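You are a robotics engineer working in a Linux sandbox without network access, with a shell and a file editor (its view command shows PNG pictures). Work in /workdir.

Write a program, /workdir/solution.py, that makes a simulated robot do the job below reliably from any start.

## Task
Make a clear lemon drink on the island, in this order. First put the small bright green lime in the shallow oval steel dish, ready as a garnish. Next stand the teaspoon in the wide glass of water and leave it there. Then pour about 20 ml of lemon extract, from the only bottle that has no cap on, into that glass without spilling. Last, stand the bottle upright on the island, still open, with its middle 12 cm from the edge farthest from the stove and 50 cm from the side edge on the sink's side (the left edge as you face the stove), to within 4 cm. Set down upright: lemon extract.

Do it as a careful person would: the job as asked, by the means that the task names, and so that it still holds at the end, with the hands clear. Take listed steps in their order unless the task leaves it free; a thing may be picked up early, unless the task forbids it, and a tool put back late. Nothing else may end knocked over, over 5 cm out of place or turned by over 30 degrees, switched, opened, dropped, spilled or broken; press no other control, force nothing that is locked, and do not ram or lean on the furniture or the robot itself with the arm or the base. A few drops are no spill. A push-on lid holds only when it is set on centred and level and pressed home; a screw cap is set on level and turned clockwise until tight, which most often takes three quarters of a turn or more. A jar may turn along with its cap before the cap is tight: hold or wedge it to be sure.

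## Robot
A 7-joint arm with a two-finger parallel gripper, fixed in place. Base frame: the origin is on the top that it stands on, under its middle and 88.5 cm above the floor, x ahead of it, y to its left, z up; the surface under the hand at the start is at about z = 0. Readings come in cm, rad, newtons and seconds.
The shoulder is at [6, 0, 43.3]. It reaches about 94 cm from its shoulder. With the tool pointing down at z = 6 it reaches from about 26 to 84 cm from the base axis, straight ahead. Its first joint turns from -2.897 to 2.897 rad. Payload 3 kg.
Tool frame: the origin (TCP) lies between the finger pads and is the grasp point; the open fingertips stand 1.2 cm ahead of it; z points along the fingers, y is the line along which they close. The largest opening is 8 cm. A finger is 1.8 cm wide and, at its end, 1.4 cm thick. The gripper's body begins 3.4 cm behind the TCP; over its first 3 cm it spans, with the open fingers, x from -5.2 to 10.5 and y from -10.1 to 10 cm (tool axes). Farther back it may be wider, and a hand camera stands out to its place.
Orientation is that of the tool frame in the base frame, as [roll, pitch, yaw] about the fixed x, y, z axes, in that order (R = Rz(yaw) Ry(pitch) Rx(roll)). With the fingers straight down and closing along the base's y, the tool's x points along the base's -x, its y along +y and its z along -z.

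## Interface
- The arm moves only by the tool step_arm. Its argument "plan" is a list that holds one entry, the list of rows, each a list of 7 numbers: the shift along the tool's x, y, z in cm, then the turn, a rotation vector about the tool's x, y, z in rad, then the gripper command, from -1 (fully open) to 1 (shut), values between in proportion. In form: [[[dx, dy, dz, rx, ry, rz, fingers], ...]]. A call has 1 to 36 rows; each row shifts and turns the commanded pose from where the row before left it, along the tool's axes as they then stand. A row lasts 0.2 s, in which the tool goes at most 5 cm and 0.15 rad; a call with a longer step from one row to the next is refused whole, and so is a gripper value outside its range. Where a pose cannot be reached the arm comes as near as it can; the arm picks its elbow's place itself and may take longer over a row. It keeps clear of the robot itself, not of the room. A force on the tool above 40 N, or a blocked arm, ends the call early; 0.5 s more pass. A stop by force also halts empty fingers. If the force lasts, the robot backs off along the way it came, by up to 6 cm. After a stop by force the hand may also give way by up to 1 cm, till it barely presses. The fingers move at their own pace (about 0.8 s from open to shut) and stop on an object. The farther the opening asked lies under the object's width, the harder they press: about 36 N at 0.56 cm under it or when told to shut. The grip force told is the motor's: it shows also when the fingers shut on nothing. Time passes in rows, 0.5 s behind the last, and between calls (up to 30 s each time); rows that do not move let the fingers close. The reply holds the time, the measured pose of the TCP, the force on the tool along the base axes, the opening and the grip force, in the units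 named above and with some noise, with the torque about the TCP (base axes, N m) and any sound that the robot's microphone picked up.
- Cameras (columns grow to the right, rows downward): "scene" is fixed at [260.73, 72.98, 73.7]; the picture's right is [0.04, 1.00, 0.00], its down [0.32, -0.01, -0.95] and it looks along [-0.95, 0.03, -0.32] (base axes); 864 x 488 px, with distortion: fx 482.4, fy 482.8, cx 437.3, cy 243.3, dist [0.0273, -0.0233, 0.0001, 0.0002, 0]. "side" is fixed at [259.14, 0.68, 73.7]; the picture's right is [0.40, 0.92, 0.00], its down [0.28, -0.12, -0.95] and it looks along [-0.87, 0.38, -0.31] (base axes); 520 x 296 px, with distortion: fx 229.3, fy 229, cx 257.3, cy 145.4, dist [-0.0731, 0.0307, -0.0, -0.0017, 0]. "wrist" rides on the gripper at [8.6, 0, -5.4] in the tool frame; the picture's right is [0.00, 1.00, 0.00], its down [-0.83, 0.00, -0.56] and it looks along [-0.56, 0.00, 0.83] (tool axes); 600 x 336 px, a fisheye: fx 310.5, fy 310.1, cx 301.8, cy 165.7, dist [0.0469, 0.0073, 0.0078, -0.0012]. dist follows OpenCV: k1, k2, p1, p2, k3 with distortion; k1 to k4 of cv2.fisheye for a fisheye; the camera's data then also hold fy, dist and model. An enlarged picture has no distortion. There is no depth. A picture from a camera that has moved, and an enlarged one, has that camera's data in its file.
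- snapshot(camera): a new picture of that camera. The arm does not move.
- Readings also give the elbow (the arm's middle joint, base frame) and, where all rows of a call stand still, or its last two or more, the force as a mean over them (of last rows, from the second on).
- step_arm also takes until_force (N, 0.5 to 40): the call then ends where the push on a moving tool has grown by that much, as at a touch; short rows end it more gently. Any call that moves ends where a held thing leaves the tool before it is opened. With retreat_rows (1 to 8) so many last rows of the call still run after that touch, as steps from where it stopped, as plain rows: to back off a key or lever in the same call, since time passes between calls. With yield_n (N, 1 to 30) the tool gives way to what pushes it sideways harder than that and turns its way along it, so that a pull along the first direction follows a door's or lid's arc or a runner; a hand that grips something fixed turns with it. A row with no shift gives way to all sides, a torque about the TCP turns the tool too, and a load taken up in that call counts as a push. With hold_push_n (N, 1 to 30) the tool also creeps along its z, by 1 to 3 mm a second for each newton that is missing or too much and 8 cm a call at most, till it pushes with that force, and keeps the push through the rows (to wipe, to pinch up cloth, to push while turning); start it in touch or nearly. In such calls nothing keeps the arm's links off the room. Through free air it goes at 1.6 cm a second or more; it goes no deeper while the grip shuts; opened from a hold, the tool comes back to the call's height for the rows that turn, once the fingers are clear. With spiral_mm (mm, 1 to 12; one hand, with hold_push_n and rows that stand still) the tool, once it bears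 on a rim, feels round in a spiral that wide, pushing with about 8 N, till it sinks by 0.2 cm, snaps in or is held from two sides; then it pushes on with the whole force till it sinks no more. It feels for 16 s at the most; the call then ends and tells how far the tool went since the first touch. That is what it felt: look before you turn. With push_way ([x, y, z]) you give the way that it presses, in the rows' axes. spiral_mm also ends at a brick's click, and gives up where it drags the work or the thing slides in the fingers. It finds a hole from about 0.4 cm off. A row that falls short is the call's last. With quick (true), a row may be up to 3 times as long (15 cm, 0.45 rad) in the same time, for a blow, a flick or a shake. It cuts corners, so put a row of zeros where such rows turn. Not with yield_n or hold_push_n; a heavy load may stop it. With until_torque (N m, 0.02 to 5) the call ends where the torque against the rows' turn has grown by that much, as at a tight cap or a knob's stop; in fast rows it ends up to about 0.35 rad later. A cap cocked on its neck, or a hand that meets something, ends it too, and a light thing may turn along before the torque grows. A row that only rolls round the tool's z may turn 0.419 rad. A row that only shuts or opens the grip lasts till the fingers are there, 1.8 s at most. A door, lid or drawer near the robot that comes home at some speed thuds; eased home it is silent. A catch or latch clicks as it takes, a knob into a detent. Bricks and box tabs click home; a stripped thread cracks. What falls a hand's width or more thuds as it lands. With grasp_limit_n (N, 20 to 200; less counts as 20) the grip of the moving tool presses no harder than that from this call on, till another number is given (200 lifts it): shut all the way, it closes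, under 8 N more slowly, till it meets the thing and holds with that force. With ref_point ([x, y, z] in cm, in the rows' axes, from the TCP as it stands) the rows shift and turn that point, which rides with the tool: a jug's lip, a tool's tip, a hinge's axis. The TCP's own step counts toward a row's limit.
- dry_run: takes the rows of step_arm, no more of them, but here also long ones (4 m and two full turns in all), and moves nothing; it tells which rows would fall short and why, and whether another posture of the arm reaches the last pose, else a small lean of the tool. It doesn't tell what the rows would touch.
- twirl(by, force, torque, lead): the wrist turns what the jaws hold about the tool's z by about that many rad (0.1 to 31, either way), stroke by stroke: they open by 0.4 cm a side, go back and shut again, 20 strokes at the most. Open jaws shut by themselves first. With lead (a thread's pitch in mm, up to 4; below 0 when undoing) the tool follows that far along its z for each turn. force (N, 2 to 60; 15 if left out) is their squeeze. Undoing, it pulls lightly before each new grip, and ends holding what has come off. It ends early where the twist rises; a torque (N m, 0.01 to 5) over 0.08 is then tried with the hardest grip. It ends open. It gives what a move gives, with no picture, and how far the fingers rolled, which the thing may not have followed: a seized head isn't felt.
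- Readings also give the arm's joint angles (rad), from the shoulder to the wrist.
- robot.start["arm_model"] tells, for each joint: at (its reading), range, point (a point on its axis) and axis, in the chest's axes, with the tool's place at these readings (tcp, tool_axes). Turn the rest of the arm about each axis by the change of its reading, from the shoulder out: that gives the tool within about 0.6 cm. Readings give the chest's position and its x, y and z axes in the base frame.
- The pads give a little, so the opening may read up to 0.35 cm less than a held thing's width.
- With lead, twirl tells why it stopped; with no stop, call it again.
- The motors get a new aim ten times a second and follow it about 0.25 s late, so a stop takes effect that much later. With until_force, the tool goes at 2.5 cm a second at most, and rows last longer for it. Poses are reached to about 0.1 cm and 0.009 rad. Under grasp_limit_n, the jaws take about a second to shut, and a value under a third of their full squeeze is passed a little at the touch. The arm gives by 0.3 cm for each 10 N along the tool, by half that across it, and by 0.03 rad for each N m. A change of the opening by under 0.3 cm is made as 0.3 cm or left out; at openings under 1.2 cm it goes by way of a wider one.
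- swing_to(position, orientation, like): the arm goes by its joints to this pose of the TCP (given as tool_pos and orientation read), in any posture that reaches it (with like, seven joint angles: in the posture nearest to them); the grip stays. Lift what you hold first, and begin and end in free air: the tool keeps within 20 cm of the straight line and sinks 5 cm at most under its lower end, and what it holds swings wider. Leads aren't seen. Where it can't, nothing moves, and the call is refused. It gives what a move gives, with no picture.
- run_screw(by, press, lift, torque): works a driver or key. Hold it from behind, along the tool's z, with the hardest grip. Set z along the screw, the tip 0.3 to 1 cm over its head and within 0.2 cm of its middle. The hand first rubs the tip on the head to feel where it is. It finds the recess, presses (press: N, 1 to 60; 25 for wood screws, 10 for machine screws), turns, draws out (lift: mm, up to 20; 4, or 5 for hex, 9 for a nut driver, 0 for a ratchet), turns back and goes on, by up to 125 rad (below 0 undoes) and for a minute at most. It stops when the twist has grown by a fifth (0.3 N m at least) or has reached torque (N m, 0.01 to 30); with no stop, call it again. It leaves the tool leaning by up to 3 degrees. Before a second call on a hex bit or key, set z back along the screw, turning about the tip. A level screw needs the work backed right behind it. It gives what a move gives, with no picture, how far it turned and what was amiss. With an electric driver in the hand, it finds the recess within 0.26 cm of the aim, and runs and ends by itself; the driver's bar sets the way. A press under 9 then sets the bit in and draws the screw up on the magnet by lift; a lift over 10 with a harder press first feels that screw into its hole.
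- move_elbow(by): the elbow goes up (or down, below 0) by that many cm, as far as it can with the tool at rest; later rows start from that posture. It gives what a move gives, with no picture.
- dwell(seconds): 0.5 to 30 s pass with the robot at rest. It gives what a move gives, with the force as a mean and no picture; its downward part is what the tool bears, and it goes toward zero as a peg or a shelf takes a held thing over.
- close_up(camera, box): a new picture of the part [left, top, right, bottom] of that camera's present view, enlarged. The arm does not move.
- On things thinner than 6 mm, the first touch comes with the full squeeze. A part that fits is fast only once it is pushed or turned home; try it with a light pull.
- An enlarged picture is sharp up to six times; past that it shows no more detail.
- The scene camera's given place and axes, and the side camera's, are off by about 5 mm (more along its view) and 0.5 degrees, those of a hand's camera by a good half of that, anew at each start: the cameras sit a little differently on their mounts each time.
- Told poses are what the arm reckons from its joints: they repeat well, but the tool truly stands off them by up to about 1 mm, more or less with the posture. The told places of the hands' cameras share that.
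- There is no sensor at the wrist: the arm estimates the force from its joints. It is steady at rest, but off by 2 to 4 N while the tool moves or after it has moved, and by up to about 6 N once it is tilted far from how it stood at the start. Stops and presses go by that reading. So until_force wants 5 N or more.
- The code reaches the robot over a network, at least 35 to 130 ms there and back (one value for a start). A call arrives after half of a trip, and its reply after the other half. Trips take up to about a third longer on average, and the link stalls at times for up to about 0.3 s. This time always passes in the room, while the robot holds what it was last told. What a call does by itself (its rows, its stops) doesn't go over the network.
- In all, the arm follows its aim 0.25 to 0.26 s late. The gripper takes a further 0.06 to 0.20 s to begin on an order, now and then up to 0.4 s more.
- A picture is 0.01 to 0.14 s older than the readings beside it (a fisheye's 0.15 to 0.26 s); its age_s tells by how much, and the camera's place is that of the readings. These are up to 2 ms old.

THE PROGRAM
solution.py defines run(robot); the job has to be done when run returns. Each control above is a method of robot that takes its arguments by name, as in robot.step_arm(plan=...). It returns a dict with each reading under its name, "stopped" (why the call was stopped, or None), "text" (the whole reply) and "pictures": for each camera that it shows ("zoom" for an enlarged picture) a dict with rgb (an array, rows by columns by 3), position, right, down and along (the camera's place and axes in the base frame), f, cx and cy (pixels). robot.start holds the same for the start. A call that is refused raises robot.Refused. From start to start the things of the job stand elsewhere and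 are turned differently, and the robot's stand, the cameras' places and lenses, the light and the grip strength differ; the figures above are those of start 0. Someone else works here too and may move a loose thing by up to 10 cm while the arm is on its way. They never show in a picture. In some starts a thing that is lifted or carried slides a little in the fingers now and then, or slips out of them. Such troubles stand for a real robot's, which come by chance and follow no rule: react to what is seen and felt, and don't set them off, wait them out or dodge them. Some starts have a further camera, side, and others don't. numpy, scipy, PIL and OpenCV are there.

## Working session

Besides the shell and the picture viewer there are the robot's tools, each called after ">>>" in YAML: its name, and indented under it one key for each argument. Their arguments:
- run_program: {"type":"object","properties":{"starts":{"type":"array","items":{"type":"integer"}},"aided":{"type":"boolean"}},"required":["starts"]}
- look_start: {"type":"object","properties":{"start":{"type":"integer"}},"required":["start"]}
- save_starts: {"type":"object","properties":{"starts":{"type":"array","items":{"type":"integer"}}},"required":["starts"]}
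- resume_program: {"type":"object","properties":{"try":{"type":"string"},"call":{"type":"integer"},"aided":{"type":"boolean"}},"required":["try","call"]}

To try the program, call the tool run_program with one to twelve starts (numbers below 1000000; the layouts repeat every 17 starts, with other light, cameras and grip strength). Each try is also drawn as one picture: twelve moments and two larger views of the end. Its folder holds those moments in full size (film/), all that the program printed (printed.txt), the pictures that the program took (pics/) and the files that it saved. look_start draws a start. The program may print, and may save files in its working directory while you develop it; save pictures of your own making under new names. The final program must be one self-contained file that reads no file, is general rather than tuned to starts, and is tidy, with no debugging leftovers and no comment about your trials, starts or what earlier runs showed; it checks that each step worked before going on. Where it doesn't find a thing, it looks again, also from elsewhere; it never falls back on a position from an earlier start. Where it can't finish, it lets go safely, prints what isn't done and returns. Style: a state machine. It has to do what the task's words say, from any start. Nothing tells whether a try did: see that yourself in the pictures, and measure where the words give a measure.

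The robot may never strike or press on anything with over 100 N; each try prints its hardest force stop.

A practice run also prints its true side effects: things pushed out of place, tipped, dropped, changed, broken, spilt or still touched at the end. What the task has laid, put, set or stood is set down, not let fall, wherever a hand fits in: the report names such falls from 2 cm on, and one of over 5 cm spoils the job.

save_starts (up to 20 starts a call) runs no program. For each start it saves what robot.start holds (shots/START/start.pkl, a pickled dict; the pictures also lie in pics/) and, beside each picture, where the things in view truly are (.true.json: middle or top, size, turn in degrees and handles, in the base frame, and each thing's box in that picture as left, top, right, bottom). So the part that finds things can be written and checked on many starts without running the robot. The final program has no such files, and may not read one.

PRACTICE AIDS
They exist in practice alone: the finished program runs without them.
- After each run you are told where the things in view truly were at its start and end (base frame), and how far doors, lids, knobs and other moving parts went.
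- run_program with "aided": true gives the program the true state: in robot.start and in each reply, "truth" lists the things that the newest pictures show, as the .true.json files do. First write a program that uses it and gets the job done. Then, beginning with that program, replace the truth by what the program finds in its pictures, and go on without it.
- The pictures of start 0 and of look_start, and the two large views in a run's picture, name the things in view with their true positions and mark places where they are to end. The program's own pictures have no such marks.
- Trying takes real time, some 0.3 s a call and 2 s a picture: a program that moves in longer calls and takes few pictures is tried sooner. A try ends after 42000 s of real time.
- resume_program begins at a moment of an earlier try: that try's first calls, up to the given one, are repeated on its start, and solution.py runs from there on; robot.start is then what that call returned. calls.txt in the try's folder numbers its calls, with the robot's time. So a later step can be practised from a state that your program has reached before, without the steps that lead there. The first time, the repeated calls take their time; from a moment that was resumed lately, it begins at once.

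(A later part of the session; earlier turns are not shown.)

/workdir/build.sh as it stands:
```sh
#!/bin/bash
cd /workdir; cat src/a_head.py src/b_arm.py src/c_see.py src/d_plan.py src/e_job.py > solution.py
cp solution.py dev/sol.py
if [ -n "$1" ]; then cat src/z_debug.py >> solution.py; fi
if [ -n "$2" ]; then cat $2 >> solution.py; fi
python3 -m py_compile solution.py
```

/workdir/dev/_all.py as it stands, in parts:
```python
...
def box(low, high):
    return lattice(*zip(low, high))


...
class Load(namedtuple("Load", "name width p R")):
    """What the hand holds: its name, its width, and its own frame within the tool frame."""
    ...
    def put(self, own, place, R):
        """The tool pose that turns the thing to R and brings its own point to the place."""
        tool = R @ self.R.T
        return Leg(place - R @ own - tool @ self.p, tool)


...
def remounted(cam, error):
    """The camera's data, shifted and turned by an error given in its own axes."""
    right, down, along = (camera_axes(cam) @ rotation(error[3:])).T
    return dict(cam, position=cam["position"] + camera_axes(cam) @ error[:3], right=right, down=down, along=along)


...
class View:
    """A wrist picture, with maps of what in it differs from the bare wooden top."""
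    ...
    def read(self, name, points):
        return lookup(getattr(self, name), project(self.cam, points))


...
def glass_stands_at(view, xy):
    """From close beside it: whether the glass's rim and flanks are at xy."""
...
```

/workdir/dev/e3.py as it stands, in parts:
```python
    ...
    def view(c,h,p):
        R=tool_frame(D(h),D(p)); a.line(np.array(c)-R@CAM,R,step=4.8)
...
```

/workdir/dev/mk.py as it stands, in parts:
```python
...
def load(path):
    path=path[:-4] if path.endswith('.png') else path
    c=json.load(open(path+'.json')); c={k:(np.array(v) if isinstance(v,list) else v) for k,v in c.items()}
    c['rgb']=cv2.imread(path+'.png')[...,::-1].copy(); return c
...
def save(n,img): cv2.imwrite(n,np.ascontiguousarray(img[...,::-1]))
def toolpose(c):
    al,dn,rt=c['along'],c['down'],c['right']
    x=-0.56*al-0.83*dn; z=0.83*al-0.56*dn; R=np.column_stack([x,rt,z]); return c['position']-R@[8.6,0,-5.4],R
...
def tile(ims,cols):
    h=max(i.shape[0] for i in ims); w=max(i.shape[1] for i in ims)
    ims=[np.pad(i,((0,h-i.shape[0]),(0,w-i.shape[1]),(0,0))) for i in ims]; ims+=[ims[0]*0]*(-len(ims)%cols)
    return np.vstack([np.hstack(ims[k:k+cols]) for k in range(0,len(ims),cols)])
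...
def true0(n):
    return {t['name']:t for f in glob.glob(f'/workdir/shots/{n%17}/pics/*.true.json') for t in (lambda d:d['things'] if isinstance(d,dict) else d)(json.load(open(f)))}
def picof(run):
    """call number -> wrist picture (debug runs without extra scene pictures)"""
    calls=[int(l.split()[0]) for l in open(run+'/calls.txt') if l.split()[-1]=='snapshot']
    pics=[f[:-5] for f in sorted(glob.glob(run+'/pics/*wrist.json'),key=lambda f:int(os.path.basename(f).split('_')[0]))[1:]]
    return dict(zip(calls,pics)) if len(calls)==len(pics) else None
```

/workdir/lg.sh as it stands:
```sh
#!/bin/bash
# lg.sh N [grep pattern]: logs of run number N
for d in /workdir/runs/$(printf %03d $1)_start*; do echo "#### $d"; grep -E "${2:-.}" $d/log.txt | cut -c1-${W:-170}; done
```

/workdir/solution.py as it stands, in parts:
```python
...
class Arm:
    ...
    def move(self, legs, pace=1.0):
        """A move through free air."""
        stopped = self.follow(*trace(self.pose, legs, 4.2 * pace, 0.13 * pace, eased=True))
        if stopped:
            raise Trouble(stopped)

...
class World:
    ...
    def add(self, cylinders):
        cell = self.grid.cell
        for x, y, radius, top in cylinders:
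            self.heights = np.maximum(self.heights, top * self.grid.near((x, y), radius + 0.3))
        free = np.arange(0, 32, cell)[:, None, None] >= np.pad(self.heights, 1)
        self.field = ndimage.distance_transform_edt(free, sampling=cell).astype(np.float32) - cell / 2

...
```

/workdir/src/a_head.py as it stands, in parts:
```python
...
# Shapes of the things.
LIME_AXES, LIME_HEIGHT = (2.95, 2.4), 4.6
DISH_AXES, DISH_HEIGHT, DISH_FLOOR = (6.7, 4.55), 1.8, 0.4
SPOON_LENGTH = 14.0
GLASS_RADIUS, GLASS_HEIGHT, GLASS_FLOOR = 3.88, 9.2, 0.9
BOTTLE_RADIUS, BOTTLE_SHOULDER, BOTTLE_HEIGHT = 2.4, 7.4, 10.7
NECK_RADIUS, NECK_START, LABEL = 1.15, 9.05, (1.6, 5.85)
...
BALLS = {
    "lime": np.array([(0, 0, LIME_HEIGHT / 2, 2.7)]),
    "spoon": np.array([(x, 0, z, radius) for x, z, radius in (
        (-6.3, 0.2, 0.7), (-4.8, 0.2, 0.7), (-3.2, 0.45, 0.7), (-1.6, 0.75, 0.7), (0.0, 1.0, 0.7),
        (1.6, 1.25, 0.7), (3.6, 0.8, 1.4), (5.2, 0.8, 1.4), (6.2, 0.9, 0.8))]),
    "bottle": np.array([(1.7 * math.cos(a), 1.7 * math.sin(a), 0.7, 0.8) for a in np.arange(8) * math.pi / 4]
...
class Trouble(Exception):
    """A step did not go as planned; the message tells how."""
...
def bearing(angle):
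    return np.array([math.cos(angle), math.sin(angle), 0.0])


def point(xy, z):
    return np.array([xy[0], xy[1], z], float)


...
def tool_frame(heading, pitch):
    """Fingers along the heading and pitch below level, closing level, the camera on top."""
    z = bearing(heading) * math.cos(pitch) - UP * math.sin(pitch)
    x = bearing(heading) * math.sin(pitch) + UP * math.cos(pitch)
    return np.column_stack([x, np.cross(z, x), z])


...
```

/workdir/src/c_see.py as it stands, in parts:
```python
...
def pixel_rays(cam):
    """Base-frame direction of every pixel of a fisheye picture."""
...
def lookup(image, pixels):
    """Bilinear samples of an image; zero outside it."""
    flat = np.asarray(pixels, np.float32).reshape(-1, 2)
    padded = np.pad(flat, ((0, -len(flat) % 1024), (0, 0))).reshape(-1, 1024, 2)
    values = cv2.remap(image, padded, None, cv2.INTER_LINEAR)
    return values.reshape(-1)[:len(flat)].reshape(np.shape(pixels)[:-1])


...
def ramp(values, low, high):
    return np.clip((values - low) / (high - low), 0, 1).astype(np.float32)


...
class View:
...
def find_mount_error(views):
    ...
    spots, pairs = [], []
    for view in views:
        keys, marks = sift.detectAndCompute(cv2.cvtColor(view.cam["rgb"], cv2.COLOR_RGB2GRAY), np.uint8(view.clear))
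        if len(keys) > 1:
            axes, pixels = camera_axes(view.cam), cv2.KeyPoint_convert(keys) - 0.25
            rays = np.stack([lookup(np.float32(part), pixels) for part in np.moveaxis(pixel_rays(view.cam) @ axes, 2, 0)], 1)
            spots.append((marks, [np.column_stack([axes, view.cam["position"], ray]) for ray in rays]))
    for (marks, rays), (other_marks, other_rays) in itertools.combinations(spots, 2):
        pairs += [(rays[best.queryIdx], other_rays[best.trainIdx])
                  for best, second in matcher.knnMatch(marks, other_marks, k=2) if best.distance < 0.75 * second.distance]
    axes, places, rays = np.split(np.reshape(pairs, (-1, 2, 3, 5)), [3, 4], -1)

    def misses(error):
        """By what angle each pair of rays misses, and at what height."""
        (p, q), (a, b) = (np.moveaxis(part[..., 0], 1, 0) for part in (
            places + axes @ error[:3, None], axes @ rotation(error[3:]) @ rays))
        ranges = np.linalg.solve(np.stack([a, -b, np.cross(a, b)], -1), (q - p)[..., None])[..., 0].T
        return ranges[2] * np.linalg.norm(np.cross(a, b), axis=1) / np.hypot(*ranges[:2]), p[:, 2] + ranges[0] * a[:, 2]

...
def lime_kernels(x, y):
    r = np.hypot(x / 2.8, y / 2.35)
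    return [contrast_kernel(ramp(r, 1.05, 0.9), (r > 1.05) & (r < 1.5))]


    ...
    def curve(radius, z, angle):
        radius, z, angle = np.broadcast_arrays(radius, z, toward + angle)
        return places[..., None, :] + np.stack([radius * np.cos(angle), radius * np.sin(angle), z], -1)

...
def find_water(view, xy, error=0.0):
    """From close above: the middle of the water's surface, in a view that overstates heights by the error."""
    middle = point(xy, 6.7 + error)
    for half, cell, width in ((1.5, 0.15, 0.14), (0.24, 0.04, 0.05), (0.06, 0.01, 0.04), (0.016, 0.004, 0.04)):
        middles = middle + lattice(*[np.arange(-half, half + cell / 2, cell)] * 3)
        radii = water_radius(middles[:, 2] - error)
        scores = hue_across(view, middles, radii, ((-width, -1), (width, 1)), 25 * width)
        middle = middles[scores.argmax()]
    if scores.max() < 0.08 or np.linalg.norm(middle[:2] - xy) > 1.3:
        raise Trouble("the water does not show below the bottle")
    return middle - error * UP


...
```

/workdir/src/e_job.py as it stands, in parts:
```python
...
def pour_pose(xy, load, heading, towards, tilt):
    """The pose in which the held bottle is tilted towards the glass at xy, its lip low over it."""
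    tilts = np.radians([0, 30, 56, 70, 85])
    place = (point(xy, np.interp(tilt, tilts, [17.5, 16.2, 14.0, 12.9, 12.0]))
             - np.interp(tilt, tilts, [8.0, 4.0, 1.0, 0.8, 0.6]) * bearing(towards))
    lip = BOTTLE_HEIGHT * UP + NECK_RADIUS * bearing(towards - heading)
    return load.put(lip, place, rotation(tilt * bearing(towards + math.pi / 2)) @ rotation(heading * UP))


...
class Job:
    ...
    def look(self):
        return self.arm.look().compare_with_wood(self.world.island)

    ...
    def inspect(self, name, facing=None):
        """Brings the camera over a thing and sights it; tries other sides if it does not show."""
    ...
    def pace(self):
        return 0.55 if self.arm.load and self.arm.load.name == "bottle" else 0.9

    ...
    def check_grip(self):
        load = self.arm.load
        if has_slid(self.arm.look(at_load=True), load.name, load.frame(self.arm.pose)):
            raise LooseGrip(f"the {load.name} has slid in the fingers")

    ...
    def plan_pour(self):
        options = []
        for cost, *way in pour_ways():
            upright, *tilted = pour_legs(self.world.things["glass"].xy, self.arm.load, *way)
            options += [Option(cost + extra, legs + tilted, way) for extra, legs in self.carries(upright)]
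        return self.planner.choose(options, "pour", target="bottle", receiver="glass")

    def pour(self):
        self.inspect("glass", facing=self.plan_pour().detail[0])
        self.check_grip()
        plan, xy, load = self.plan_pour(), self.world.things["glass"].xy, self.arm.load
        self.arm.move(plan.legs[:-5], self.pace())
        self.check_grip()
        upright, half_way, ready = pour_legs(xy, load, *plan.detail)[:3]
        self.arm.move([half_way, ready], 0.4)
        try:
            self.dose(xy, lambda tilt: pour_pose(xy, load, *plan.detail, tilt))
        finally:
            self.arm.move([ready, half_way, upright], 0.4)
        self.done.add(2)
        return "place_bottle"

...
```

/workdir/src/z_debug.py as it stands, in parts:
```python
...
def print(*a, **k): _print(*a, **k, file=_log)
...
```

```bash
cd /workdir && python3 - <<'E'
import re
s=open('src/e_job.py').read()
s=s.replace("[17.5, 16.2, 14.0, 12.9, 12.0]","[17.5, 16.5, 14.6, 13.1, 12.0]")
open('src/e_job.py','w').write(s)
E
timeout 500 python3 t46.py 2>&1 | head -40; W=150 ./lg.sh 16 'mount|err|^[a-z_]+: |poured|TRUTH|stopped|plan'
```

```text
19 34 7.7/3.4/2.8 7.1/2.9/2.8 6.6/2.5/2.5 6.0/2.2/2.1 5.5/1.8/1.6 5.3/2.1/1.5 5.2/2.3/1.3 5.0/2.6/1.3 4.0/2.7/1.3 3.6/3.2/1.7 3.0/3.8/2.2
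19 46 6.5/2.9/2.8 5.9/2.3/2.8 5.3/1.9/2.5 4.8/1.6/2.1 4.3/1.3/1.6 4.3/1.6/1.5 4.1/1.9/1.3 4.1/2.2/1.3 3.7/2.4/1.3 3.2/2.9/1.7 2.6/3.4/2.2
19 58 5.2/2.5/2.8 4.4/1.9/2.8 3.9/1.5/2.5 3.4/1.2/2.1 3.0/0.9/1.6 3.1/1.2/1.5 3.1/1.6/1.3 3.1/1.9/1.3 3.1/2.1/1.3 2.8/2.6/1.7 2.2/3.1/2.2
19 70 3.7/2.2/2.8 2.7/1.5/2.8 2.1/1.1/2.5 2.0/0.9/2.1 1.8/0.5/1.6 1.9/0.8/1.5 2.0/1.2/1.3 2.2/1.5/1.3 2.3/1.7/1.3 2.3/2.1/1.7 1.7/2.7/2.2
23 34 7.7/3.4/2.8 7.1/2.9/2.8 6.5/2.5/2.5 5.9/2.2/2.1 5.3/1.8/1.6 5.2/2.1/1.5 5.0/2.3/1.3 4.4/2.6/1.3 3.5/2.8/1.3 3.0/3.2/1.7 2.3/3.8/2.2
23 46 6.6/2.9/2.8 5.9/2.3/2.8 5.3/1.9/2.5 4.7/1.6/2.1 4.2/1.3/1.6 4.1/1.6/1.5 3.9/1.9/1.3 3.9/2.2/1.3 3.2/2.4/1.3 2.7/2.9/1.7 2.1/3.4/2.2
23 58 5.3/2.5/2.8 4.4/1.9/2.8 3.8/1.5/2.5 3.3/1.2/2.1 2.9/0.9/1.6 2.8/1.2/1.5 2.8/1.6/1.3 2.8/1.9/1.3 2.8/2.1/1.3 2.4/2.5/1.7 1.8/3.0/2.2
23 70 3.8/2.2/2.8 2.8/1.5/2.8 2.0/1.1/2.5 1.8/0.8/2.1 1.5/0.5/1.6 1.7/0.8/1.5 1.8/1.1/1.3 1.9/1.4/1.3 2.0/1.7/1.3 2.0/2.1/1.7 1.4/2.5/2.2
27 34 7.7/3.4/2.8 7.0/2.9/2.8 6.4/2.5/2.5 5.8/2.2/2.1 5.2/1.8/1.6 5.0/2.1/1.5 4.7/2.3/1.3 3.9/2.6/1.3 2.9/2.8/1.3 2.3/3.2/1.7 1.7/3.8/2.2
27 46 6.6/2.9/2.8 5.8/2.3/2.8 5.2/2.0/2.5 4.5/1.7/2.1 4.0/1.3/1.6 3.9/1.6/1.5 3.7/1.9/1.3 3.6/2.2/1.3 2.7/2.5/1.3 2.2/2.9/1.7 1.6/3.4/2.2
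27 58 5.4/2.5/2.8 4.4/1.9/2.8 3.7/1.5/2.5 3.1/1.2/2.1 2.7/0.9/1.6 2.6/1.3/1.5 2.6/1.5/1.3 2.6/1.8/1.3 2.5/2.0/1.3 2.0/2.4/1.7 1.4/2.9/2.2
27 70 3.9/2.2/2.8 2.8/1.5/2.8 1.9/1.1/2.5 1.6/0.8/2.1 1.3/0.4/1.6 1.4/0.7/1.5 1.5/1.0/1.3 1.6/1.3/1.3 1.6/1.5/1.3 1.8/1.9/1.7 1.2/2.4/2.2
runs/013_start34 137 [0.63 0.32 0.19 0.07 0.37 0.17 0.22 0.29]
runs/013_start35 131 [0.76 0.16 0.31 0.25 0.26 0.09 0.23 0.31]
runs/013_start36 189 [0.78 0.34 0.02 0.24 0.21 0.02 0.16 0.17]
runs/013_start37 191 [0.7  0.27 0.21 0.25 0.32 0.65 0.28 0.17]
runs/013_start39 186 [0.71 0.24 0.05 0.13 0.1  0.11 0.14 0.51]
runs/013_start42 132 [0.66 0.29 0.06 0.17 0.22 0.04 0.06 0.08]
runs/013_start44 134 [0.76 0.28 0.18 0.07 0.28 0.45 0.24 0.07]
runs/013_start47 132 [0.76 0.26 0.1  0.34 0.05 0.02 0.35 0.52]
runs/014_start36 298 [0.65 0.05 0.28 0.12 0.29 0.21 0.03 0.27]
runs/014_start38 142 [ 0.5   0.43  0.19 -0.02  0.31  0.3   0.24  0.07]
runs/014_start38 235 [0.51 0.37 0.44 0.02 0.32 0.34 0.22 0.13]
runs/014_start46 191 [ 0.68  0.31 -0.01  0.09  0.23  0.13  0.18  0.26]
runs/014_start50 396 [0.69 0.34 0.02 0.21 0.2  0.2  0.31 0.46]
runs/014_start54 305 [0.57 0.25 0.03 0.02 0.24 0.04 0.   0.36]
runs/014_start8 131 [0.76 0.05 0.32 0.25 0.36 0.09 0.08 0.16]
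runs/016_start38 218 [0.63 0.37 0.05 0.32 0.27 0.04 0.55 0.38]
runs/016_start44 164 [0.73 0.43 0.2  0.19 0.29 0.39 0.23 0.12]
#### /workdir/runs/016_start38
   mount [0.22 0.75 0.74] [-0.02  0.35 -0.03]
   lime [ 17.8 -32.2] a30 s0.88 err [0.1 0. ] 16
   dish [ 73.8 -52.8] a60 s0.93 err [-0.1 -0.1] -2
   glass [ 19.4 -57.4] a0 s0.37 err [0.  0.2] 0
   bottle [  1.69 -46.55] a0 s0.50 err [-0.01 -0.25] 0
   spoon [ 47.2 -36. ] a0 s0.77 err [-0.2 -0.1] 0
   plan of 64 cpu 0.2: cost 1.76 gap 2.5 head -165 pitch 45 z 9 twist 0 legs 3 detail [165.  45.]
   sight #72 lime [ 17.88 -32.24] a15 s0.90 err [ 0.18 -0.04] 1 shift 0.35
   sight #75 lime [ 17.96 -32.16] a15 s0.90 err [0.26 0.04] 1 shift 0.11
   plan of 1512 cpu 0.8: cost 4.81 gap 3.4 head 15 pitch 50 z 13 twist -165 legs 3 detail 15.0
   sight #83 dish [ 73.76 -52.84] a60 s0.96 err [-0.14 -0.14] -2 shift 0.06
   plan of 3960 cpu 0.7: cost 7.40 gap 3.1 head -8 pitch 46 z 7 twist -23 legs 3 detail None
   plan of 176 cpu 0.1: cost 2.05 gap 6.6 head 15 pitch 62 z 24 twist 23 legs 3 detail 15.0
      [TRUTH t=132.3 lime: [64.6, -55.2, 12.1] -> [72.6, -51.7, 2.7] yaw -176.0 tilt 0]
   sight #94 dish [ 73.72 -52.52] a60 s0.74 err [-0.18  0.18] -2 shift 0.32
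   sight #96 lime [ 72.28 -51.92] a-0 s0.92 err [-0.32 -0.22] -4 shift 2.00
   plan of 24 cpu 0.1: cost 0.15 gap 2.7 head 0 pitch 58 z 10 twist 0 legs 4 detail [-206.    0.   58.]
   sight #102 spoon [ 47.28 -35.92] a0 s0.88 err [-0.12 -0.02] 0 shift 0.11
   sight #105 spoon [ 47.12 -36.08] a0 s0.87 err [-0.28 -0.18] 0 shift 0.23
   plan of 3024 cpu 0.5: cost 3.29 gap 4.4 head 0 pitch 50 z 19 twist -0 legs 3 detail 0.0
      [call 113 step_arm stopped: stopped in row 9: the held thing left the tool; the commanded pose is now the measured one at [23.51, -45.11, 15.28]
place_spoon: the spoon slipped out of the fingers
      [TRUTH t=172.7 spoon: [47.4, -35.9, 0.7] -> [30.9, -43.2, 0.7] yaw 0.0 tilt 0]
   lime [ 72.8 -52.2] a0 s0.86 err [ 0.2 -0.5] 0
   dish [ 73.8 -52.8] a60 s0.85 err [-0.1 -0.1] -2
   glass [ 19.2 -57.6] a0 s0.38 err [-0.2  0. ] 0
   bottle [  1.69 -46.42] a0 s0.50 err [-0.01 -0.12] 0
   spoon [ 30.8 -43.4] a0 s0.76 err [-0.1 -0.2] 0
   plan of 24 cpu 0.1: cost 1.16 gap 2.6 head 0 pitch 76 z 11 twist 0 legs 4 detail [-206.    0.   76.]
   sight #158 spoon [ 30.76 -43.32] a0 s0.84 err [-0.14 -0.12] 0 shift 0.09
   sight #161 spoon [ 30.48 -43.36] a0 s0.87 err [-0.42 -0.16] 0 shift 0.28
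   plan of 3024 cpu 0.7: cost 2.86 gap 3.0 head 0 pitch 50 z 19 twist -0 legs 3 detail 0.0
   sight #171 glass [ 19.28 -57.52] a0 s0.67 err [-0.12  0.08] 0 shift 0.11
   plan of 192 cpu 0.4: cost 0.69 gap 1.6 head -134 pitch 63 z 11 twist 0 legs 6 detail [210. 256.]
   plan of 872 cpu 2.1: cost 9.20 gap 1.0 head -119 pitch 146 z 21 twist 241 legs 5 detail 61.0
   plan of 168 cpu 0.4: cost 0.26 gap 8.4 head -120 pitch 62 z 29 twist -1 legs 3 detail 240.0
      [TRUTH t=289.3 spoon: [19.8, -56.4, 7.4] -> [19.9, -56.5, 6.6] yaw -121.0 tilt 56]
   sight #188 glass [ 19.24 -57.56] a0 s0.59 err [-0.16  0.04] 0 shift 0.06
   plan of 216 cpu 0.4: cost 0.84 gap 2.3 head 30 pitch 23 z 7 twist 0 legs 3 detail [ 30.  23. 401.]
   sight #199 bottle [  1.57 -46.42] a0 s0.53 err [-0.13 -0.12] 0 shift 0.12
   sight #202 bottle [  1.57 -46.54] a0 s0.53 err [-0.13 -0.24] 0 shift 0.12
   plan of 2016 cpu 0.9: cost 0.80 gap 1.6 head 45 pitch 23 z 11 twist 15 legs 8 detail [45. -1.]
   plan of 756 cpu 0.7: cost 1.37 gap 3.8 head 15 pitch 23 z 12 twist -15 legs 3 detail 15.0
   sight #212 glass [ 19.08 -57.72] a0 s0.54 err [-0.32 -0.12] 0 shift 0.23
   plan of 2016 cpu 0.9: cost 0.90 gap 1.6 head 45 pitch 23 z 11 twist 30 legs 8 detail [45. -1.]
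   height error 0.10 water [ 19.2  -57.75   6.39]
   tilt 79.0 level 6.308 poured 0.0
   tilt 83.6 level 6.358 poured 1.9
   tilt 87.7 level 6.666 poured 13.4
   tilt 89.2 level 6.812 poured 18.9
   plan of 8568 cpu 4.6: cost 3.49 gap 2.3 head -150 pitch 23 z 21 twist 165 legs 6 detail Sighting(xy=array([ 37.8, -54. ]), angle=np.float64(3.66519
   plan of 168 cpu 0.4: cost 0.32 gap 9.9 head -150 pitch 30 z 22 twist 0 legs 3 detail 210.0
      [TRUTH t=429.9 bottle: [13.1, -57.4, 11.8] -> [37.5, -54.2, 5.4] yaw 139.0 tilt 0]
   sight #263 bottle [ 37.55 -54.25] a180 s0.57 err [ 0.05 -0.05] 41 shift 0.88
#### /workdir/runs/016_start44
   mount [ 0.12 -0.21 -0.67] [-0.07  0.14  0.17]
   lime [ 21.4 -28.2] a0 s0.88 err [0.1 0.1] 0
   dish [ 58.6 -52.8] a70 s0.93 err [ 0.  -0.1] 4
   glass [ 26.  -57.4] a0 s0.37 err [-0.3 -0.1] 0
   bottle [  5.56 -66.58] a0 s0.54 err [-0.04  0.02] 0
   spoon [ 46.4 -44.4] a256 s0.71 err [-0.1  0. ] 1
   plan of 64 cpu 0.2: cost 2.90 gap 2.1 head 50 pitch 60 z 10 twist 0 legs 3 detail [50. 60.]
   sight #72 lime [ 21.48 -28.48] a-15 s0.91 err [ 0.18 -0.18] -3 shift 0.55
   sight #75 lime [ 21.44 -28.52] a-15 s0.92 err [ 0.14 -0.22] -3 shift 0.06
   plan of 1584 cpu 2.2: cost 6.49 gap 1.8 head 30 pitch 50 z 13 twist -5 legs 3 detail 30.0
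   sight #83 dish [ 58.44 -52.84] a70 s0.95 err [-0.16 -0.14] 4 shift 0.16
   plan of 3780 cpu 0.6: cost 0.33 gap 3.2 head -15 pitch 60 z 7 twist -45 legs 3 detail None
   plan of 168 cpu 0.3: cost 1.56 gap 6.2 head 0 pitch 62 z 24 twist 15 legs 3 detail 0.0
      [TRUTH t=138.5 lime: [50.4, -57.5, 12.6] -> [58.4, -52.7, 2.7] yaw -62.0 tilt 0]
   sight #94 dish [ 58.4  -52.64] a70 s0.63 err [-0.2   0.06] 4 shift 0.20
   sight #96 lime [ 58.52 -53.  ] a-60 s0.93 err [ 0.12 -0.3 ] 2 shift 0.96
   plan of 24 cpu 0.1: cost 2.03 gap 2.0 head -104 pitch 76 z 11 twist 0 legs 4 detail [-206.    0.   76.]
   sight #102 spoon [ 46.36 -44.44] a255 s0.79 err [-0.14 -0.04] 0 shift 0.16
   sight #105 spoon [ 46.44 -44.24] a255 s0.83 err [-0.06  0.16] 0 shift 0.22
   plan of 3024 cpu 0.6: cost 3.03 gap 2.7 head -105 pitch 50 z 19 twist 0 legs 3 detail 255.0
   sight #115 glass [ 26.08 -57.32] a0 s0.59 err [-0.22 -0.02] 0 shift 0.11
   plan of 192 cpu 0.4: cost 0.69 gap 1.6 head -134 pitch 63 z 11 twist 0 legs 6 detail [210. 256.]
   plan of 872 cpu 1.7: cost 7.51 gap 1.0 head 1 pitch 146 z 21 twist -254 legs 5 detail 181.0
   plan of 168 cpu 0.4: cost 0.99 gap 8.5 head 0 pitch 62 z 29 twist -1 legs 3 detail 0.0
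      [TRUTH t=212.6 spoon: [24.7, -57.3, 7.5] -> [25.1, -57.4, 6.6] yaw 2.0 tilt 57]
   sight #132 glass [ 26.28 -57.24] a0 s0.55 err [-0.02  0.06] 0 shift 0.22
   plan of 216 cpu 0.3: cost 1.06 gap 1.9 head -30 pitch 23 z 7 twist 0 legs 3 detail [330.  23. 401.]
   sight #143 bottle [  5.62 -66.64] a0 s0.55 err [ 0.02 -0.04] 0 shift 0.08
   sight #146 bottle [  5.37 -66.64] a0 s0.54 err [-0.23 -0.04] 0 shift 0.25
   plan of 2016 cpu 4.0: cost 4.34 gap 1.6 head -165 pitch 23 z 21 twist 225 legs 9 detail [195. 241.]
   plan of 756 cpu 0.7: cost 6.11 gap 3.4 head -165 pitch 23 z 21 twist 225 legs 4 detail 195.0
   sight #158 glass [ 26.24 -57.28] a0 s0.44 err [-0.06  0.02] 0 shift 0.06
   plan of 2016 cpu 1.0: cost 0.70 gap 1.6 head -165 pitch 23 z 11 twist -0 legs 8 detail [195. 241.]
   height error 0.19 water [ 26.26 -57.32   6.48]
   tilt 79.0 level 6.318 poured 0.0
   tilt 83.6 level 6.344 poured 1.0
   tilt 87.9 level 6.530 poured 7.9
   tilt 90.7 level 6.708 poured 14.6
   tilt 91.9 level 6.880 poured 21.2
   plan of 8568 cpu 1.3: cost 1.84 gap 1.5 head -135 pitch 23 z 8 twist 30 legs 5 detail Sighting(xy=array([ 37.6, -64. ]), angle=np.float64(3.9269908
   plan of 168 cpu 0.4: cost 0.40 gap 8.9 head -135 pitch 30 z 22 twist 0 legs 3 detail 225.0
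      [TRUTH t=375.4 bottle: [29.0, -52.0, 11.8] -> [37.5, -64.2, 5.4] yaw -174.0 tilt 0]
   sight #218 bottle [ 37.48 -64.37] a180 s0.51 err [-0.02 -0.17] -6 shift 1.17
```

```bash
cd /workdir && cat > t47.py <<'E'
import sys; sys.path.insert(0,'dev')
from mk import *
import _all
shell = Rotation.create_group("I").apply(np.ones(3) / math.sqrt(3))
ims=[]
for run in sorted(glob.glob('runs/01[346]_*')):
    lines=open(run+'/log.txt').read().split('\n'); P=picof(run)
    if not P: continue
    for i,l in enumerate(lines):
        if 'height error' in l:
            n=[int(x.split('#')[1].split()[0]) for x in lines[:i] if 'n6 best' in x][-1]
            st=[f for f in sorted(glob.glob(run+'/state_*_pour.pkl')) if int(os.path.basename(f).split('_')[1])<n][-1]
            L=Load(*pickle.load(open(st,'rb'))['load'])
            c0=load(P[n]); c=c0
            if os.path.exists(run+'/mount.npy'): c=remounted(c,np.load(run+'/mount.npy'))
            p,R=toolpose(c0); half=2.3
            hidden = [box(low, high) * [1, side, 1] for side in (-1, 1) for low, high in (
            ((-1.2, half - 0.2, -1.2), (1.1, half + 1.6, 1.4)), ((-1.3, half + 0.2, -3.4), (1.2, half + 2.8, -0.8)))]
            hidden += [ball[:3] + ball[3] * shell for ball in L.balls]
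            v=View(c,[p+h@R.T for h in hidden])
            xy=np.array(true0(int(run.split('start')[1]))['tasting glass']['centre'][:2]) 
            r=[]
            old=_all.outline_fit
            def spy(*a): s=old(*a); r.append(s.max()); return s
            _all.outline_fit=spy
            for off in ((0,0),(3,0),(0,3),(-3,0),(0,-3),(6,6),(-6,6),(-7,-5)): glass_stands_at(v,xy+off)
            _all.outline_fit=old
            print(run,n,np.array(r))
            ims.append((c['rgb']*(0.6+0.4*v.clear[...,None])).astype(np.uint8))
save('/tmp/a.png',tile(ims[:6],2))
E
timeout 560 python3 t47.py
```

```text
runs/013_start34 137 [0.72 0.32 0.19 0.5  0.24 0.17 0.23 0.03]
runs/013_start35 131 [0.76 0.16 0.31 0.22 0.57 0.09 0.23 0.1 ]
runs/013_start36 189 [0.78 0.34 0.03 0.51 0.18 0.02 0.29 0.04]
runs/013_start37 191 [0.69 0.18 0.36 0.25 0.32 0.1  0.28 0.17]
runs/013_start39 186 [0.75 0.24 0.06 0.33 0.06 0.11 0.12 0.05]
runs/013_start42 132 [0.8  0.3  0.06 0.41 0.11 0.04 0.14 0.03]
runs/013_start44 134 [0.77 0.09 0.38 0.06 0.28 0.07 0.24 0.07]
runs/013_start47 132 [0.75 0.26 0.1  0.25 0.11 0.02 0.35 0.13]
runs/014_start36 298 [0.71 0.07 0.28 0.13 0.19 0.21 0.03 0.26]
runs/014_start38 142 [0.58 0.27 0.11 0.1  0.39 0.02 0.18 0.07]
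runs/014_start38 235 [0.51 0.08 0.09 0.04 0.49 0.   0.07 0.13]
runs/014_start46 191 [0.75 0.35 0.13 0.29 0.15 0.13 0.16 0.05]
runs/014_start50 396 [0.72 0.34 0.02 0.35 0.2  0.2  0.1  0.06]
runs/014_start54 305 [0.67 0.29 0.12 0.24 0.17 0.04 0.1  0.08]
runs/014_start8 131 [0.77 0.07 0.32 0.15 0.49 0.09 0.08 0.08]
runs/016_start38 218 [0.68 0.37 0.06 0.29 0.18 0.04 0.4  0.06]
runs/016_start44 164 [0.75 0.17 0.39 0.15 0.29 0.06 0.3  0.12]
```

```bash
cd /workdir && python3 - <<'E'
def sub(f,a,b):
    s=open(f).read(); assert s.count(a)==1,(f,a,s.count(a)); open(f,'w').write(s.replace(a,b))
sub('src/e_job.py','''        self.inspect("glass", facing=self.plan_pour().detail[0])
        self.check_grip()
        plan, xy, load = self.plan_pour(), self.world.things["glass"].xy, self.arm.load
        self.arm.move(plan.legs[:-5], self.pace())
        self.check_grip()
''','''        confirmed = self.inspect("glass", facing=self.plan_pour().detail[0]) < 1.0 and self.failures > 0
        self.check_grip()
        plan, xy, load = self.plan_pour(), self.world.things["glass"].xy, self.arm.load
        self.arm.move(plan.legs[:-5], self.pace())
        self.check_grip()
        if not (confirmed or glass_stands_at(self.arm.look(), xy)):
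            raise Trouble("the glass is no longer where it was")
''')
sub('src/c_see.py','np.linalg.norm(middle[:2] - xy) > 1.3','np.linalg.norm(middle[:2] - xy) > 1.0')
sub('src/a_head.py','SPOON_LENGTH = 14.0\n','')
E
./build.sh; awk 'length>120{print FILENAME":"FNR": "$0}' src/[a-e]*.py
python3 - <<'E'
import ast,re
s=open('/workdir/solution.py').read(); t=ast.parse(s)
names=set()
for n in ast.walk(t):
    if isinstance(n,(ast.FunctionDef,ast.ClassDef)): names.add(n.name)
    if isinstance(n,ast.Name) and isinstance(n.ctx,ast.Store): names.add(n.id)
    if isinstance(n,ast.Attribute) and isinstance(n.ctx,ast.Store): names.add(n.attr)
    if isinstance(n,ast.arg): names.add(n.arg)
for n in sorted(names):
    if len(re.findall(r'\b'+n+r'\b',s))<2: print('unused',n)
E
```

```text
src/c_see.py:143:         self.stuff = np.maximum(unlike, ramp(self.tint, 0.8, 1.6) * (inset > 0) + ramp(self.tint, 1.4, 2.2) * (inset <= 0))
src/c_see.py:162:             rays = np.stack([lookup(np.float32(part), pixels) for part in np.moveaxis(pixel_rays(view.cam) @ axes, 2, 0)], 1)
src/c_see.py:166:                   for best, second in matcher.knnMatch(marks, other_marks, k=2) if best.distance < 0.75 * second.distance]
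src/c_see.py:356:     parts = [(weight * aslant, curve(radius, heights, side * flank)) for side in (-1, 1) for weight, radius, heights in (
src/e_job.py:205:             frames = [tool_frame(heading, math.radians(pitch)) for pitch in ((30, 88) if name == "bottle" else (62, 78))]
src/e_job.py:369:             end = load.put(BALLS["lime"][0, :3], point(dish.xy, LIME_HEIGHT / 2 + DISH_FLOOR) - short * bearing(outward),
unused LIME_AXES
```

```bash
cd /workdir && python3 - <<'E'
def sub(f,a,b):
    s=open(f).read(); assert s.count(a)==1,(f,a,s.count(a)); open(f,'w').write(s.replace(a,b))
sub('src/c_see.py','''        self.stuff = np.maximum(unlike, ramp(self.tint, 0.8, 1.6) * (inset > 0) + ramp(self.tint, 1.4, 2.2) * (inset <= 0))
''','''        self.stuff = np.maximum(unlike, np.where(inset > 0, ramp(self.tint, 0.8, 1.6), ramp(self.tint, 1.4, 2.2)))
''')
sub('src/c_see.py','''            rays = np.stack([lookup(np.float32(part), pixels) for part in np.moveaxis(pixel_rays(view.cam) @ axes, 2, 0)], 1)
''','''            parts = np.float32(np.moveaxis(pixel_rays(view.cam) @ axes, 2, 0))
            rays = np.stack([lookup(np.ascontiguousarray(part), pixels) for part in parts], 1)
''')
sub('src/c_see.py','''        pairs += [(rays[best.queryIdx], other_rays[best.trainIdx])
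                  for best, second in matcher.knnMatch(marks, other_marks, k=2) if best.distance < 0.75 * second.distance]
''','''        for best, second in matcher.knnMatch(marks, other_marks, k=2):
            if best.distance < 0.75 * second.distance:
                pairs.append((rays[best.queryIdx], other_rays[best.trainIdx]))
''')
sub('src/c_see.py','''    parts = [(weight * aslant, curve(radius, heights, side * flank)) for side in (-1, 1) for weight, radius, heights in (
        (1.0, BOTTLE_RADIUS - 0.05, np.linspace(0.6, BOTTLE_SHOULDER, 12)),
        (0.3, NECK_RADIUS - 0.08, np.linspace(NECK_START, BOTTLE_HEIGHT, 4)))]
''','''    walls = ((1.0, BOTTLE_RADIUS - 0.05, np.linspace(0.6, BOTTLE_SHOULDER, 12)),
             (0.3, NECK_RADIUS - 0.08, np.linspace(NECK_START, BOTTLE_HEIGHT, 4)))
    parts = [(weight * aslant, curve(radius, z, side * flank)) for side in (-1, 1) for weight, radius, z in walls]
''')
sub('src/e_job.py','''            frames = [tool_frame(heading, math.radians(pitch)) for pitch in ((30, 88) if name == "bottle" else (62, 78))]
''','''            frames = [tool_frame(heading, pitch) for pitch in np.radians((30, 88) if name == "bottle" else (62, 78))]
''')
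sub('src/e_job.py','''            end = load.put(BALLS["lime"][0, :3], point(dish.xy, LIME_HEIGHT / 2 + DISH_FLOOR) - short * bearing(outward),
                           tool_frame(heading, pitch) @ load.R)
''','''            middle = point(dish.xy, LIME_HEIGHT / 2 + DISH_FLOOR) - short * bearing(outward)
            end = load.put(BALLS["lime"][0, :3], middle, tool_frame(heading, pitch) @ load.R)
''')
sub('src/a_head.py','LIME_AXES, LIME_HEIGHT = (2.95, 2.4), 4.6','LIME_AXES, LIME_HEIGHT = (2.8, 2.35), 4.6')
sub('src/c_see.py','r = np.hypot(x / 2.8, y / 2.35)','r = np.hypot(x / LIME_AXES[0], y / LIME_AXES[1])')
E
./build.sh debug; awk 'length>120{print FILENAME":"FNR": "$0}' src/[a-e]*.py
```

```text
(no output)
```

>>> run_program:
  starts: [63,67,71,70,55,59]
  aided: true

```text
start 63: the program ran to its end; ended at 499 s after 272 calls; force stops 0; side effects: none; picture: runs/017_start63/film.png
truly, at the start (base frame, cm): lime middle [21.4, -22.7, 2.3], turned -95.0 degrees; steel spoon rest middle [72.2, -51.4, 0.9], turned -170.0 degrees; teaspoon middle [67.6, -34.6, 0.7], turned 167.0 degrees; glass top [26.1, -45.4, 0.9], turned 134.0 degrees; two-tier wire stand middle [164.2, 166.5, 18.1], turned 0.0 degrees; lemon extract bottle middle [7.7, -42.2, 5.4], turned -84.0 degrees; tasting glass middle [26.1, -45.4, 4.6], turned 134.0 degrees; island top top [48.1, -7.5, 0.0], turned 0.0 degrees; vanilla extract bottle cap middle [10.5, -26.2, 10.3], turned -3.0 degrees; mint extract bottle cap middle [2.5, -27.0, 10.3], turned 6.0 degrees; vanilla extract bottle middle [10.5, -26.2, 5.4], turned -3.0 degrees; mint extract bottle middle [2.5, -27.0, 5.4], turned 6.0 degrees; lemon extract bottle cap middle [-5.0, -45.0, 0.7], turned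 0.0 degrees
truly, at the end (base frame, cm): lime middle [71.4, -51.0, 2.7], turned 117.0 degrees; steel spoon rest middle [72.2, -51.4, 0.9], turned -171.0 degrees; teaspoon middle [25.8, -44.2, 6.6], turned -75.0 degrees; glass top [26.1, -45.4, 0.9], turned 134.0 degrees; two-tier wire stand middle [164.2, 166.5, 18.1], turned 0.0 degrees; lemon extract bottle middle [37.8, -44.4, 5.4], turned 46.0 degrees; tasting glass middle [26.1, -45.4, 4.6], turned 134.0 degrees; island top top [48.1, -7.5, 0.0], turned 0.0 degrees; small measuring glass middle [73.5, -25.0, 2.8], turned 0.0 degrees; avocado middle [52.2, -9.0, 5.6], turned 0.0 degrees; avocado middle [62.9, -9.8, 5.6], turned 0.0 degrees; orange concentrate bottle cap middle [84.0, -26.5, 10.3], turned 10.0 degrees; orange concentrate bottle middle [84.0, -26.5, 5.4], turned 10.0 degrees; avocado middle [35.7, -8.3, 5.7], turned 0.0 degrees; avocado middle [41.1, -4.0, 6.0], turned 0.0 degrees; right island drawer middle [72.2, -31.0, -14.4], slid to 0.0 (shut 0.0, open 38.0)
truly, parts that move: left island drawer slides from 0 (shut) to 380 (open) mm: 0 at the start, 0 to 0 on the way, 0 at the end; right island drawer slides from 0 (shut) to 380 (open) mm: 0 at the start, 0 to 0 on the way, 0 at the end
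END [0, 1, 2, 3] {'survey': 2, 'pick_spoon': 2}

start 67: the program ran to its end; ended at 451 s after 265 calls; force stops 0; side effects: none; picture: runs/017_start67/film.png
truly, at the start (base frame, cm): lime middle [31.5, -48.8, 2.3], turned -89.0 degrees; steel spoon rest middle [75.5, -44.8, 0.9], turned 113.0 degrees; teaspoon middle [52.1, -23.3, 0.7], turned -175.0 degrees; glass top [15.2, -41.1, 0.9], turned 77.0 degrees; two-tier wire stand middle [164.2, 166.5, 18.1], turned 0.0 degrees; lemon extract bottle middle [2.5, -50.2, 5.4], turned -53.0 degrees; tasting glass middle [15.2, -41.1, 4.6], turned 77.0 degrees; island top top [48.1, -7.5, 0.0], turned 0.0 degrees; vanilla extract bottle cap middle [10.5, -26.2, 10.3], turned -3.0 degrees; mint extract bottle cap middle [2.5, -27.0, 10.3], turned 6.0 degrees; vanilla extract bottle middle [10.5, -26.2, 5.4], turned -3.0 degrees; mint extract bottle middle [2.5, -27.0, 5.4], turned 6.0 degrees
truly, at the end (base frame, cm): lime middle [76.0, -44.4, 2.7], turned 176.0 degrees; steel spoon rest middle [75.5, -44.8, 0.9], turned 113.0 degrees; teaspoon middle [16.1, -40.2, 6.6], turned -132.0 degrees; glass top [15.2, -41.1, 0.9], turned 77.0 degrees; two-tier wire stand middle [164.2, 166.5, 18.1], turned 0.0 degrees; lemon extract bottle middle [38.1, -44.1, 5.4], turned -20.0 degrees; tasting glass middle [15.2, -41.1, 4.6], turned 77.0 degrees; island top top [48.1, -7.5, 0.0], turned 0.0 degrees; vanilla extract bottle cap middle [10.5, -26.2, 10.3], turned -3.0 degrees; vanilla extract bottle middle [10.5, -26.2, 5.4], turned -3.0 degrees; mint extract bottle cap middle [2.5, -27.0, 10.3], turned 6.0 degrees; lemon extract bottle cap middle [-5.0, -45.0, 0.7], turned 0.0 degrees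; mint extract bottle middle [2.5, -27.0, 5.4], turned 6.0 degrees; left island drawer middle [23.9, -31.0, -14.4], slid to 0.0 (shut 0.0, open 38.0)
truly, parts that move: left island drawer slides from 0 (shut) to 380 (open) mm: 0 at the start, 0 to 0 on the way, 0 at the end; right island drawer slides from 0 (shut) to 380 (open) mm: 0 at the start, 0 to 0 on the way, 0 at the end
END [0, 1, 2, 3] {'survey': 2, 'pick_spoon': 2}

start 71: the program ran to its end; ended at 434 s after 254 calls; force stops 0; side effects: none; picture: runs/017_start71/film.png
truly, at the start (base frame, cm): lime middle [11.7, -44.1, 2.3], turned -119.0 degrees; steel spoon rest middle [69.9, -55.2, 0.9], turned 43.0 degrees; teaspoon middle [62.4, -30.4, 0.7], turned -41.0 degrees; glass top [12.1, -60.6, 0.9], turned 159.0 degrees; two-tier wire stand middle [164.2, 156.5, 18.1], turned 0.0 degrees; lemon extract bottle middle [1.4, -57.5, 5.4], turned 119.0 degrees; tasting glass middle [12.1, -60.6, 4.6], turned 159.0 degrees; island top top [48.1, -17.5, 0.0], turned 0.0 degrees; mint extract bottle cap middle [2.5, -37.0, 10.3], turned 6.0 degrees; vanilla extract bottle cap middle [10.5, -36.2, 10.3], turned -3.0 degrees; mint extract bottle middle [2.5, -37.0, 5.4], turned 6.0 degrees; vanilla extract bottle middle [10.5, -36.2, 5.4], turned -3.0 degrees; lemon extract bottle cap middle [-5.0, -55.0, 0.7], turned 0.0 degrees
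truly, at the end (base frame, cm): lime middle [70.7, -54.3, 2.7], turned 85.0 degrees; steel spoon rest middle [69.9, -55.2, 0.9], turned 43.0 degrees; teaspoon middle [10.9, -60.2, 6.6], turned -17.0 degrees; glass top [12.1, -60.6, 0.9], turned 159.0 degrees; two-tier wire stand middle [164.2, 156.5, 18.1], turned 0.0 degrees; lemon extract bottle middle [37.6, -54.2, 5.4], turned -57.0 degrees; tasting glass middle [12.1, -60.6, 4.6], turned 159.0 degrees; island top top [48.1, -17.5, 0.0], turned 0.0 degrees; avocado middle [52.2, -19.0, 5.6], turned 0.0 degrees; small measuring glass middle [73.5, -35.0, 2.8], turned 0.0 degrees; avocado middle [62.9, -19.8, 5.6], turned 0.0 degrees; avocado middle [35.7, -18.3, 5.7], turned 0.0 degrees; orange concentrate bottle cap middle [84.0, -36.5, 10.3], turned 10.0 degrees; avocado middle [41.1, -14.0, 6.0], turned 0.0 degrees; orange concentrate bottle middle [84.0, -36.5, 5.4], turned 10.0 degrees; avocado middle [57.7, -9.4, 6.0], turned 0.0 degrees
END [0, 1, 2, 3] {'survey': 2, 'pick_spoon': 2}

start 70: the program ran to its end; ended at 591 s after 329 calls; force stops 0; side effects: none; picture: runs/017_start70/film.png
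truly, at the start (base frame, cm): lime middle [31.6, -46.3, 2.3], turned 164.0 degrees; steel spoon rest middle [75.8, -48.6, 0.9], turned 28.0 degrees; teaspoon middle [47.3, -20.1, 0.7], turned -158.0 degrees; glass top [26.2, -37.9, 0.9], turned -89.0 degrees; two-tier wire stand middle [164.2, 166.5, 18.1], turned 0.0 degrees; lemon extract bottle middle [1.4, -40.1, 5.4], turned -47.0 degrees; tasting glass middle [26.2, -37.9, 4.6], turned -89.0 degrees; island top top [48.1, -7.5, 0.0], turned 0.0 degrees; vanilla extract bottle cap middle [10.5, -26.2, 10.3], turned -3.0 degrees; vanilla extract bottle middle [10.5, -26.2, 5.4], turned -3.0 degrees; mint extract bottle cap middle [2.5, -27.0, 10.3], turned 6.0 degrees; avocado middle [35.7, -8.3, 5.7], turned 0.0 degrees; avocado middle [41.1, -4.0, 6.0], turned 0.0 degrees; mint extract bottle middle [2.5, -27.0, 5.4], turned 6.0 degrees; avocado middle [52.2, -9.0, 5.6], turned 0.0 degrees
truly, at the end (base frame, cm): lime middle [76.0, -48.3, 2.7], turned 130.0 degrees; steel spoon rest middle [75.8, -48.6, 0.9], turned 28.0 degrees; teaspoon middle [25.8, -36.7, 6.6], turned -72.0 degrees; glass top [26.2, -37.9, 0.9], turned -89.0 degrees; two-tier wire stand middle [164.2, 166.5, 18.1], turned 0.0 degrees; lemon extract bottle middle [37.6, -43.8, 5.4], turned -71.0 degrees; tasting glass middle [26.2, -37.9, 4.6], turned -89.0 degrees; island top top [48.1, -7.5, 0.0], turned 0.0 degrees; vanilla extract bottle cap middle [10.5, -26.2, 10.3], turned -3.0 degrees; vanilla extract bottle middle [10.5, -26.2, 5.4], turned -3.0 degrees; mint extract bottle cap middle [2.5, -27.0, 10.3], turned 6.0 degrees; lemon extract bottle cap middle [-5.0, -45.0, 0.7], turned 0.0 degrees; mint extract bottle middle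 [2.5, -27.0, 5.4], turned 6.0 degrees
END [0, 1, 2, 3] {'survey': 3, 'pick_lime': 2, 'place_lime': 3, 'set_aside': 2, 'pick_spoon': 2}

start 55: the program ran to its end; ended at 659 s after 390 calls; force stops 0; side effects: none; picture: runs/017_start55/film.png
truly, at the start (base frame, cm): lime middle [17.7, -32.2, 2.3], turned 14.0 degrees; steel spoon rest middle [73.9, -52.7, 0.9], turned -118.0 degrees; teaspoon middle [47.4, -35.9, 0.7], turned 0.0 degrees; glass top [19.4, -57.6, 0.9], turned 129.0 degrees; two-tier wire stand middle [164.2, 156.5, 18.1], turned 0.0 degrees; lemon extract bottle middle [1.7, -46.3, 5.4], turned -38.0 degrees; tasting glass middle [19.4, -57.6, 4.6], turned 129.0 degrees; island top top [48.1, -17.5, 0.0], turned 0.0 degrees; avocado middle [41.1, -14.0, 6.0], turned 0.0 degrees; avocado middle [52.2, -19.0, 5.6], turned 0.0 degrees; avocado middle [48.5, -7.1, 5.3], turned 0.0 degrees; avocado middle [57.7, -9.4, 6.0], turned 0.0 degrees; avocado middle [35.7, -18.3, 5.7], turned 0.0 degrees; avocado middle [50.6, -0.5, 6.2], turned 0.0 degrees; avocado middle [42.6, 0.5, 6.4], turned 0.0 degrees; avocado middle [62.9, -19.8, 5.6], turned 0.0 degrees
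truly, at the end (base frame, cm): lime middle [72.6, -51.6, 2.7], turned -160.0 degrees; steel spoon rest middle [73.9, -52.7, 0.9], turned -118.0 degrees; teaspoon middle [18.3, -58.2, 6.6], turned 29.0 degrees; glass top [19.4, -57.6, 0.9], turned 129.0 degrees; two-tier wire stand middle [164.2, 156.5, 18.1], turned 0.0 degrees; lemon extract bottle middle [37.6, -54.2, 5.4], turned 152.0 degrees; tasting glass middle [19.4, -57.6, 4.6], turned 129.0 degrees; island top top [48.1, -17.5, 0.0], turned 0.0 degrees; avocado middle [52.2, -19.0, 5.6], turned 0.0 degrees; small measuring glass middle [73.5, -35.0, 2.8], turned 0.0 degrees; avocado middle [62.9, -19.8, 5.6], turned 0.0 degrees; avocado middle [35.7, -18.3, 5.7], turned 0.0 degrees; orange concentrate bottle cap middle [84.0, -36.5, 10.3], turned 10.0 degrees; avocado middle [41.1, -14.0, 6.0], turned 0.0 degrees; orange concentrate bottle middle [84.0, -36.5, 5.4], turned 10.0 degrees; avocado middle [57.7, -9.4, 6.0], turned 0.0 degrees
END [0, 1, 2, 3] {'survey': 5, 'pick_spoon': 5, 'clear_hand': 3}

start 59: the program ran to its end; ended at 383 s after 203 calls; force stops 0; side effects: none; picture: runs/017_start59/film.png
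truly, at the start (base frame, cm): lime middle [15.5, -27.4, 2.3], turned -44.0 degrees; steel spoon rest middle [57.4, -52.4, 0.9], turned 0.0 degrees; teaspoon middle [49.7, -39.2, 0.7], turned 113.0 degrees; glass top [26.9, -53.9, 0.9], turned -29.0 degrees; two-tier wire stand middle [164.2, 151.5, 18.1], turned 0.0 degrees; lemon extract bottle middle [-0.3, -51.2, 5.4], turned -5.0 degrees; tasting glass middle [26.9, -53.9, 4.6], turned -29.0 degrees; island top top [48.1, -22.5, 0.0], turned 0.0 degrees; mint extract bottle cap middle [2.5, -42.0, 10.3], turned 6.0 degrees; vanilla extract bottle cap middle [10.5, -41.2, 10.3], turned -3.0 degrees; mint extract bottle middle [2.5, -42.0, 5.4], turned 6.0 degrees; lemon extract bottle cap middle [-5.0, -60.0, 0.7], turned 0.0 degrees; vanilla extract bottle middle [10.5, -41.2, 5.4], turned -3.0 degrees
truly, at the end (base frame, cm): lime middle [57.6, -52.0, 2.7], turned -107.0 degrees; steel spoon rest middle [57.4, -52.4, 0.9], turned 0.0 degrees; teaspoon middle [26.1, -53.0, 6.6], turned -46.0 degrees; glass top [26.9, -53.9, 0.9], turned -29.0 degrees; two-tier wire stand middle [164.2, 151.5, 18.1], turned 0.0 degrees; lemon extract bottle middle [38.6, -57.9, 5.4], turned -131.0 degrees; tasting glass middle [26.9, -53.9, 4.6], turned -29.0 degrees; avocado middle [52.2, -24.0, 5.6], turned 0.0 degrees; avocado middle [35.7, -23.3, 5.7], turned 0.0 degrees; avocado middle [41.1, -19.0, 6.0], turned 0.0 degrees; avocado middle [62.9, -24.8, 5.6], turned 0.0 degrees; small measuring glass middle [73.5, -40.0, 2.8], turned 0.0 degrees; avocado middle [57.7, -14.4, 6.0], turned 0.0 degrees; avocado middle [48.5, -12.1, 5.3], turned 0.0 degrees; vanilla extract bottle cap middle [10.5, -41.2, 10.3], turned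 -3.0 degrees; vanilla extract bottle middle [10.5, -41.2, 5.4], turned -3.0 degrees
truly, parts that move: left island drawer slides from 0 (shut) to 380 (open) mm: 0 at the start, 0 to 0 on the way, 0 at the end; right island drawer slides from 0 (shut) to 380 (open) mm: 0 at the start, 0 to 0 on the way, 0 at the end
END [0, 1, 2, 3] {}
```

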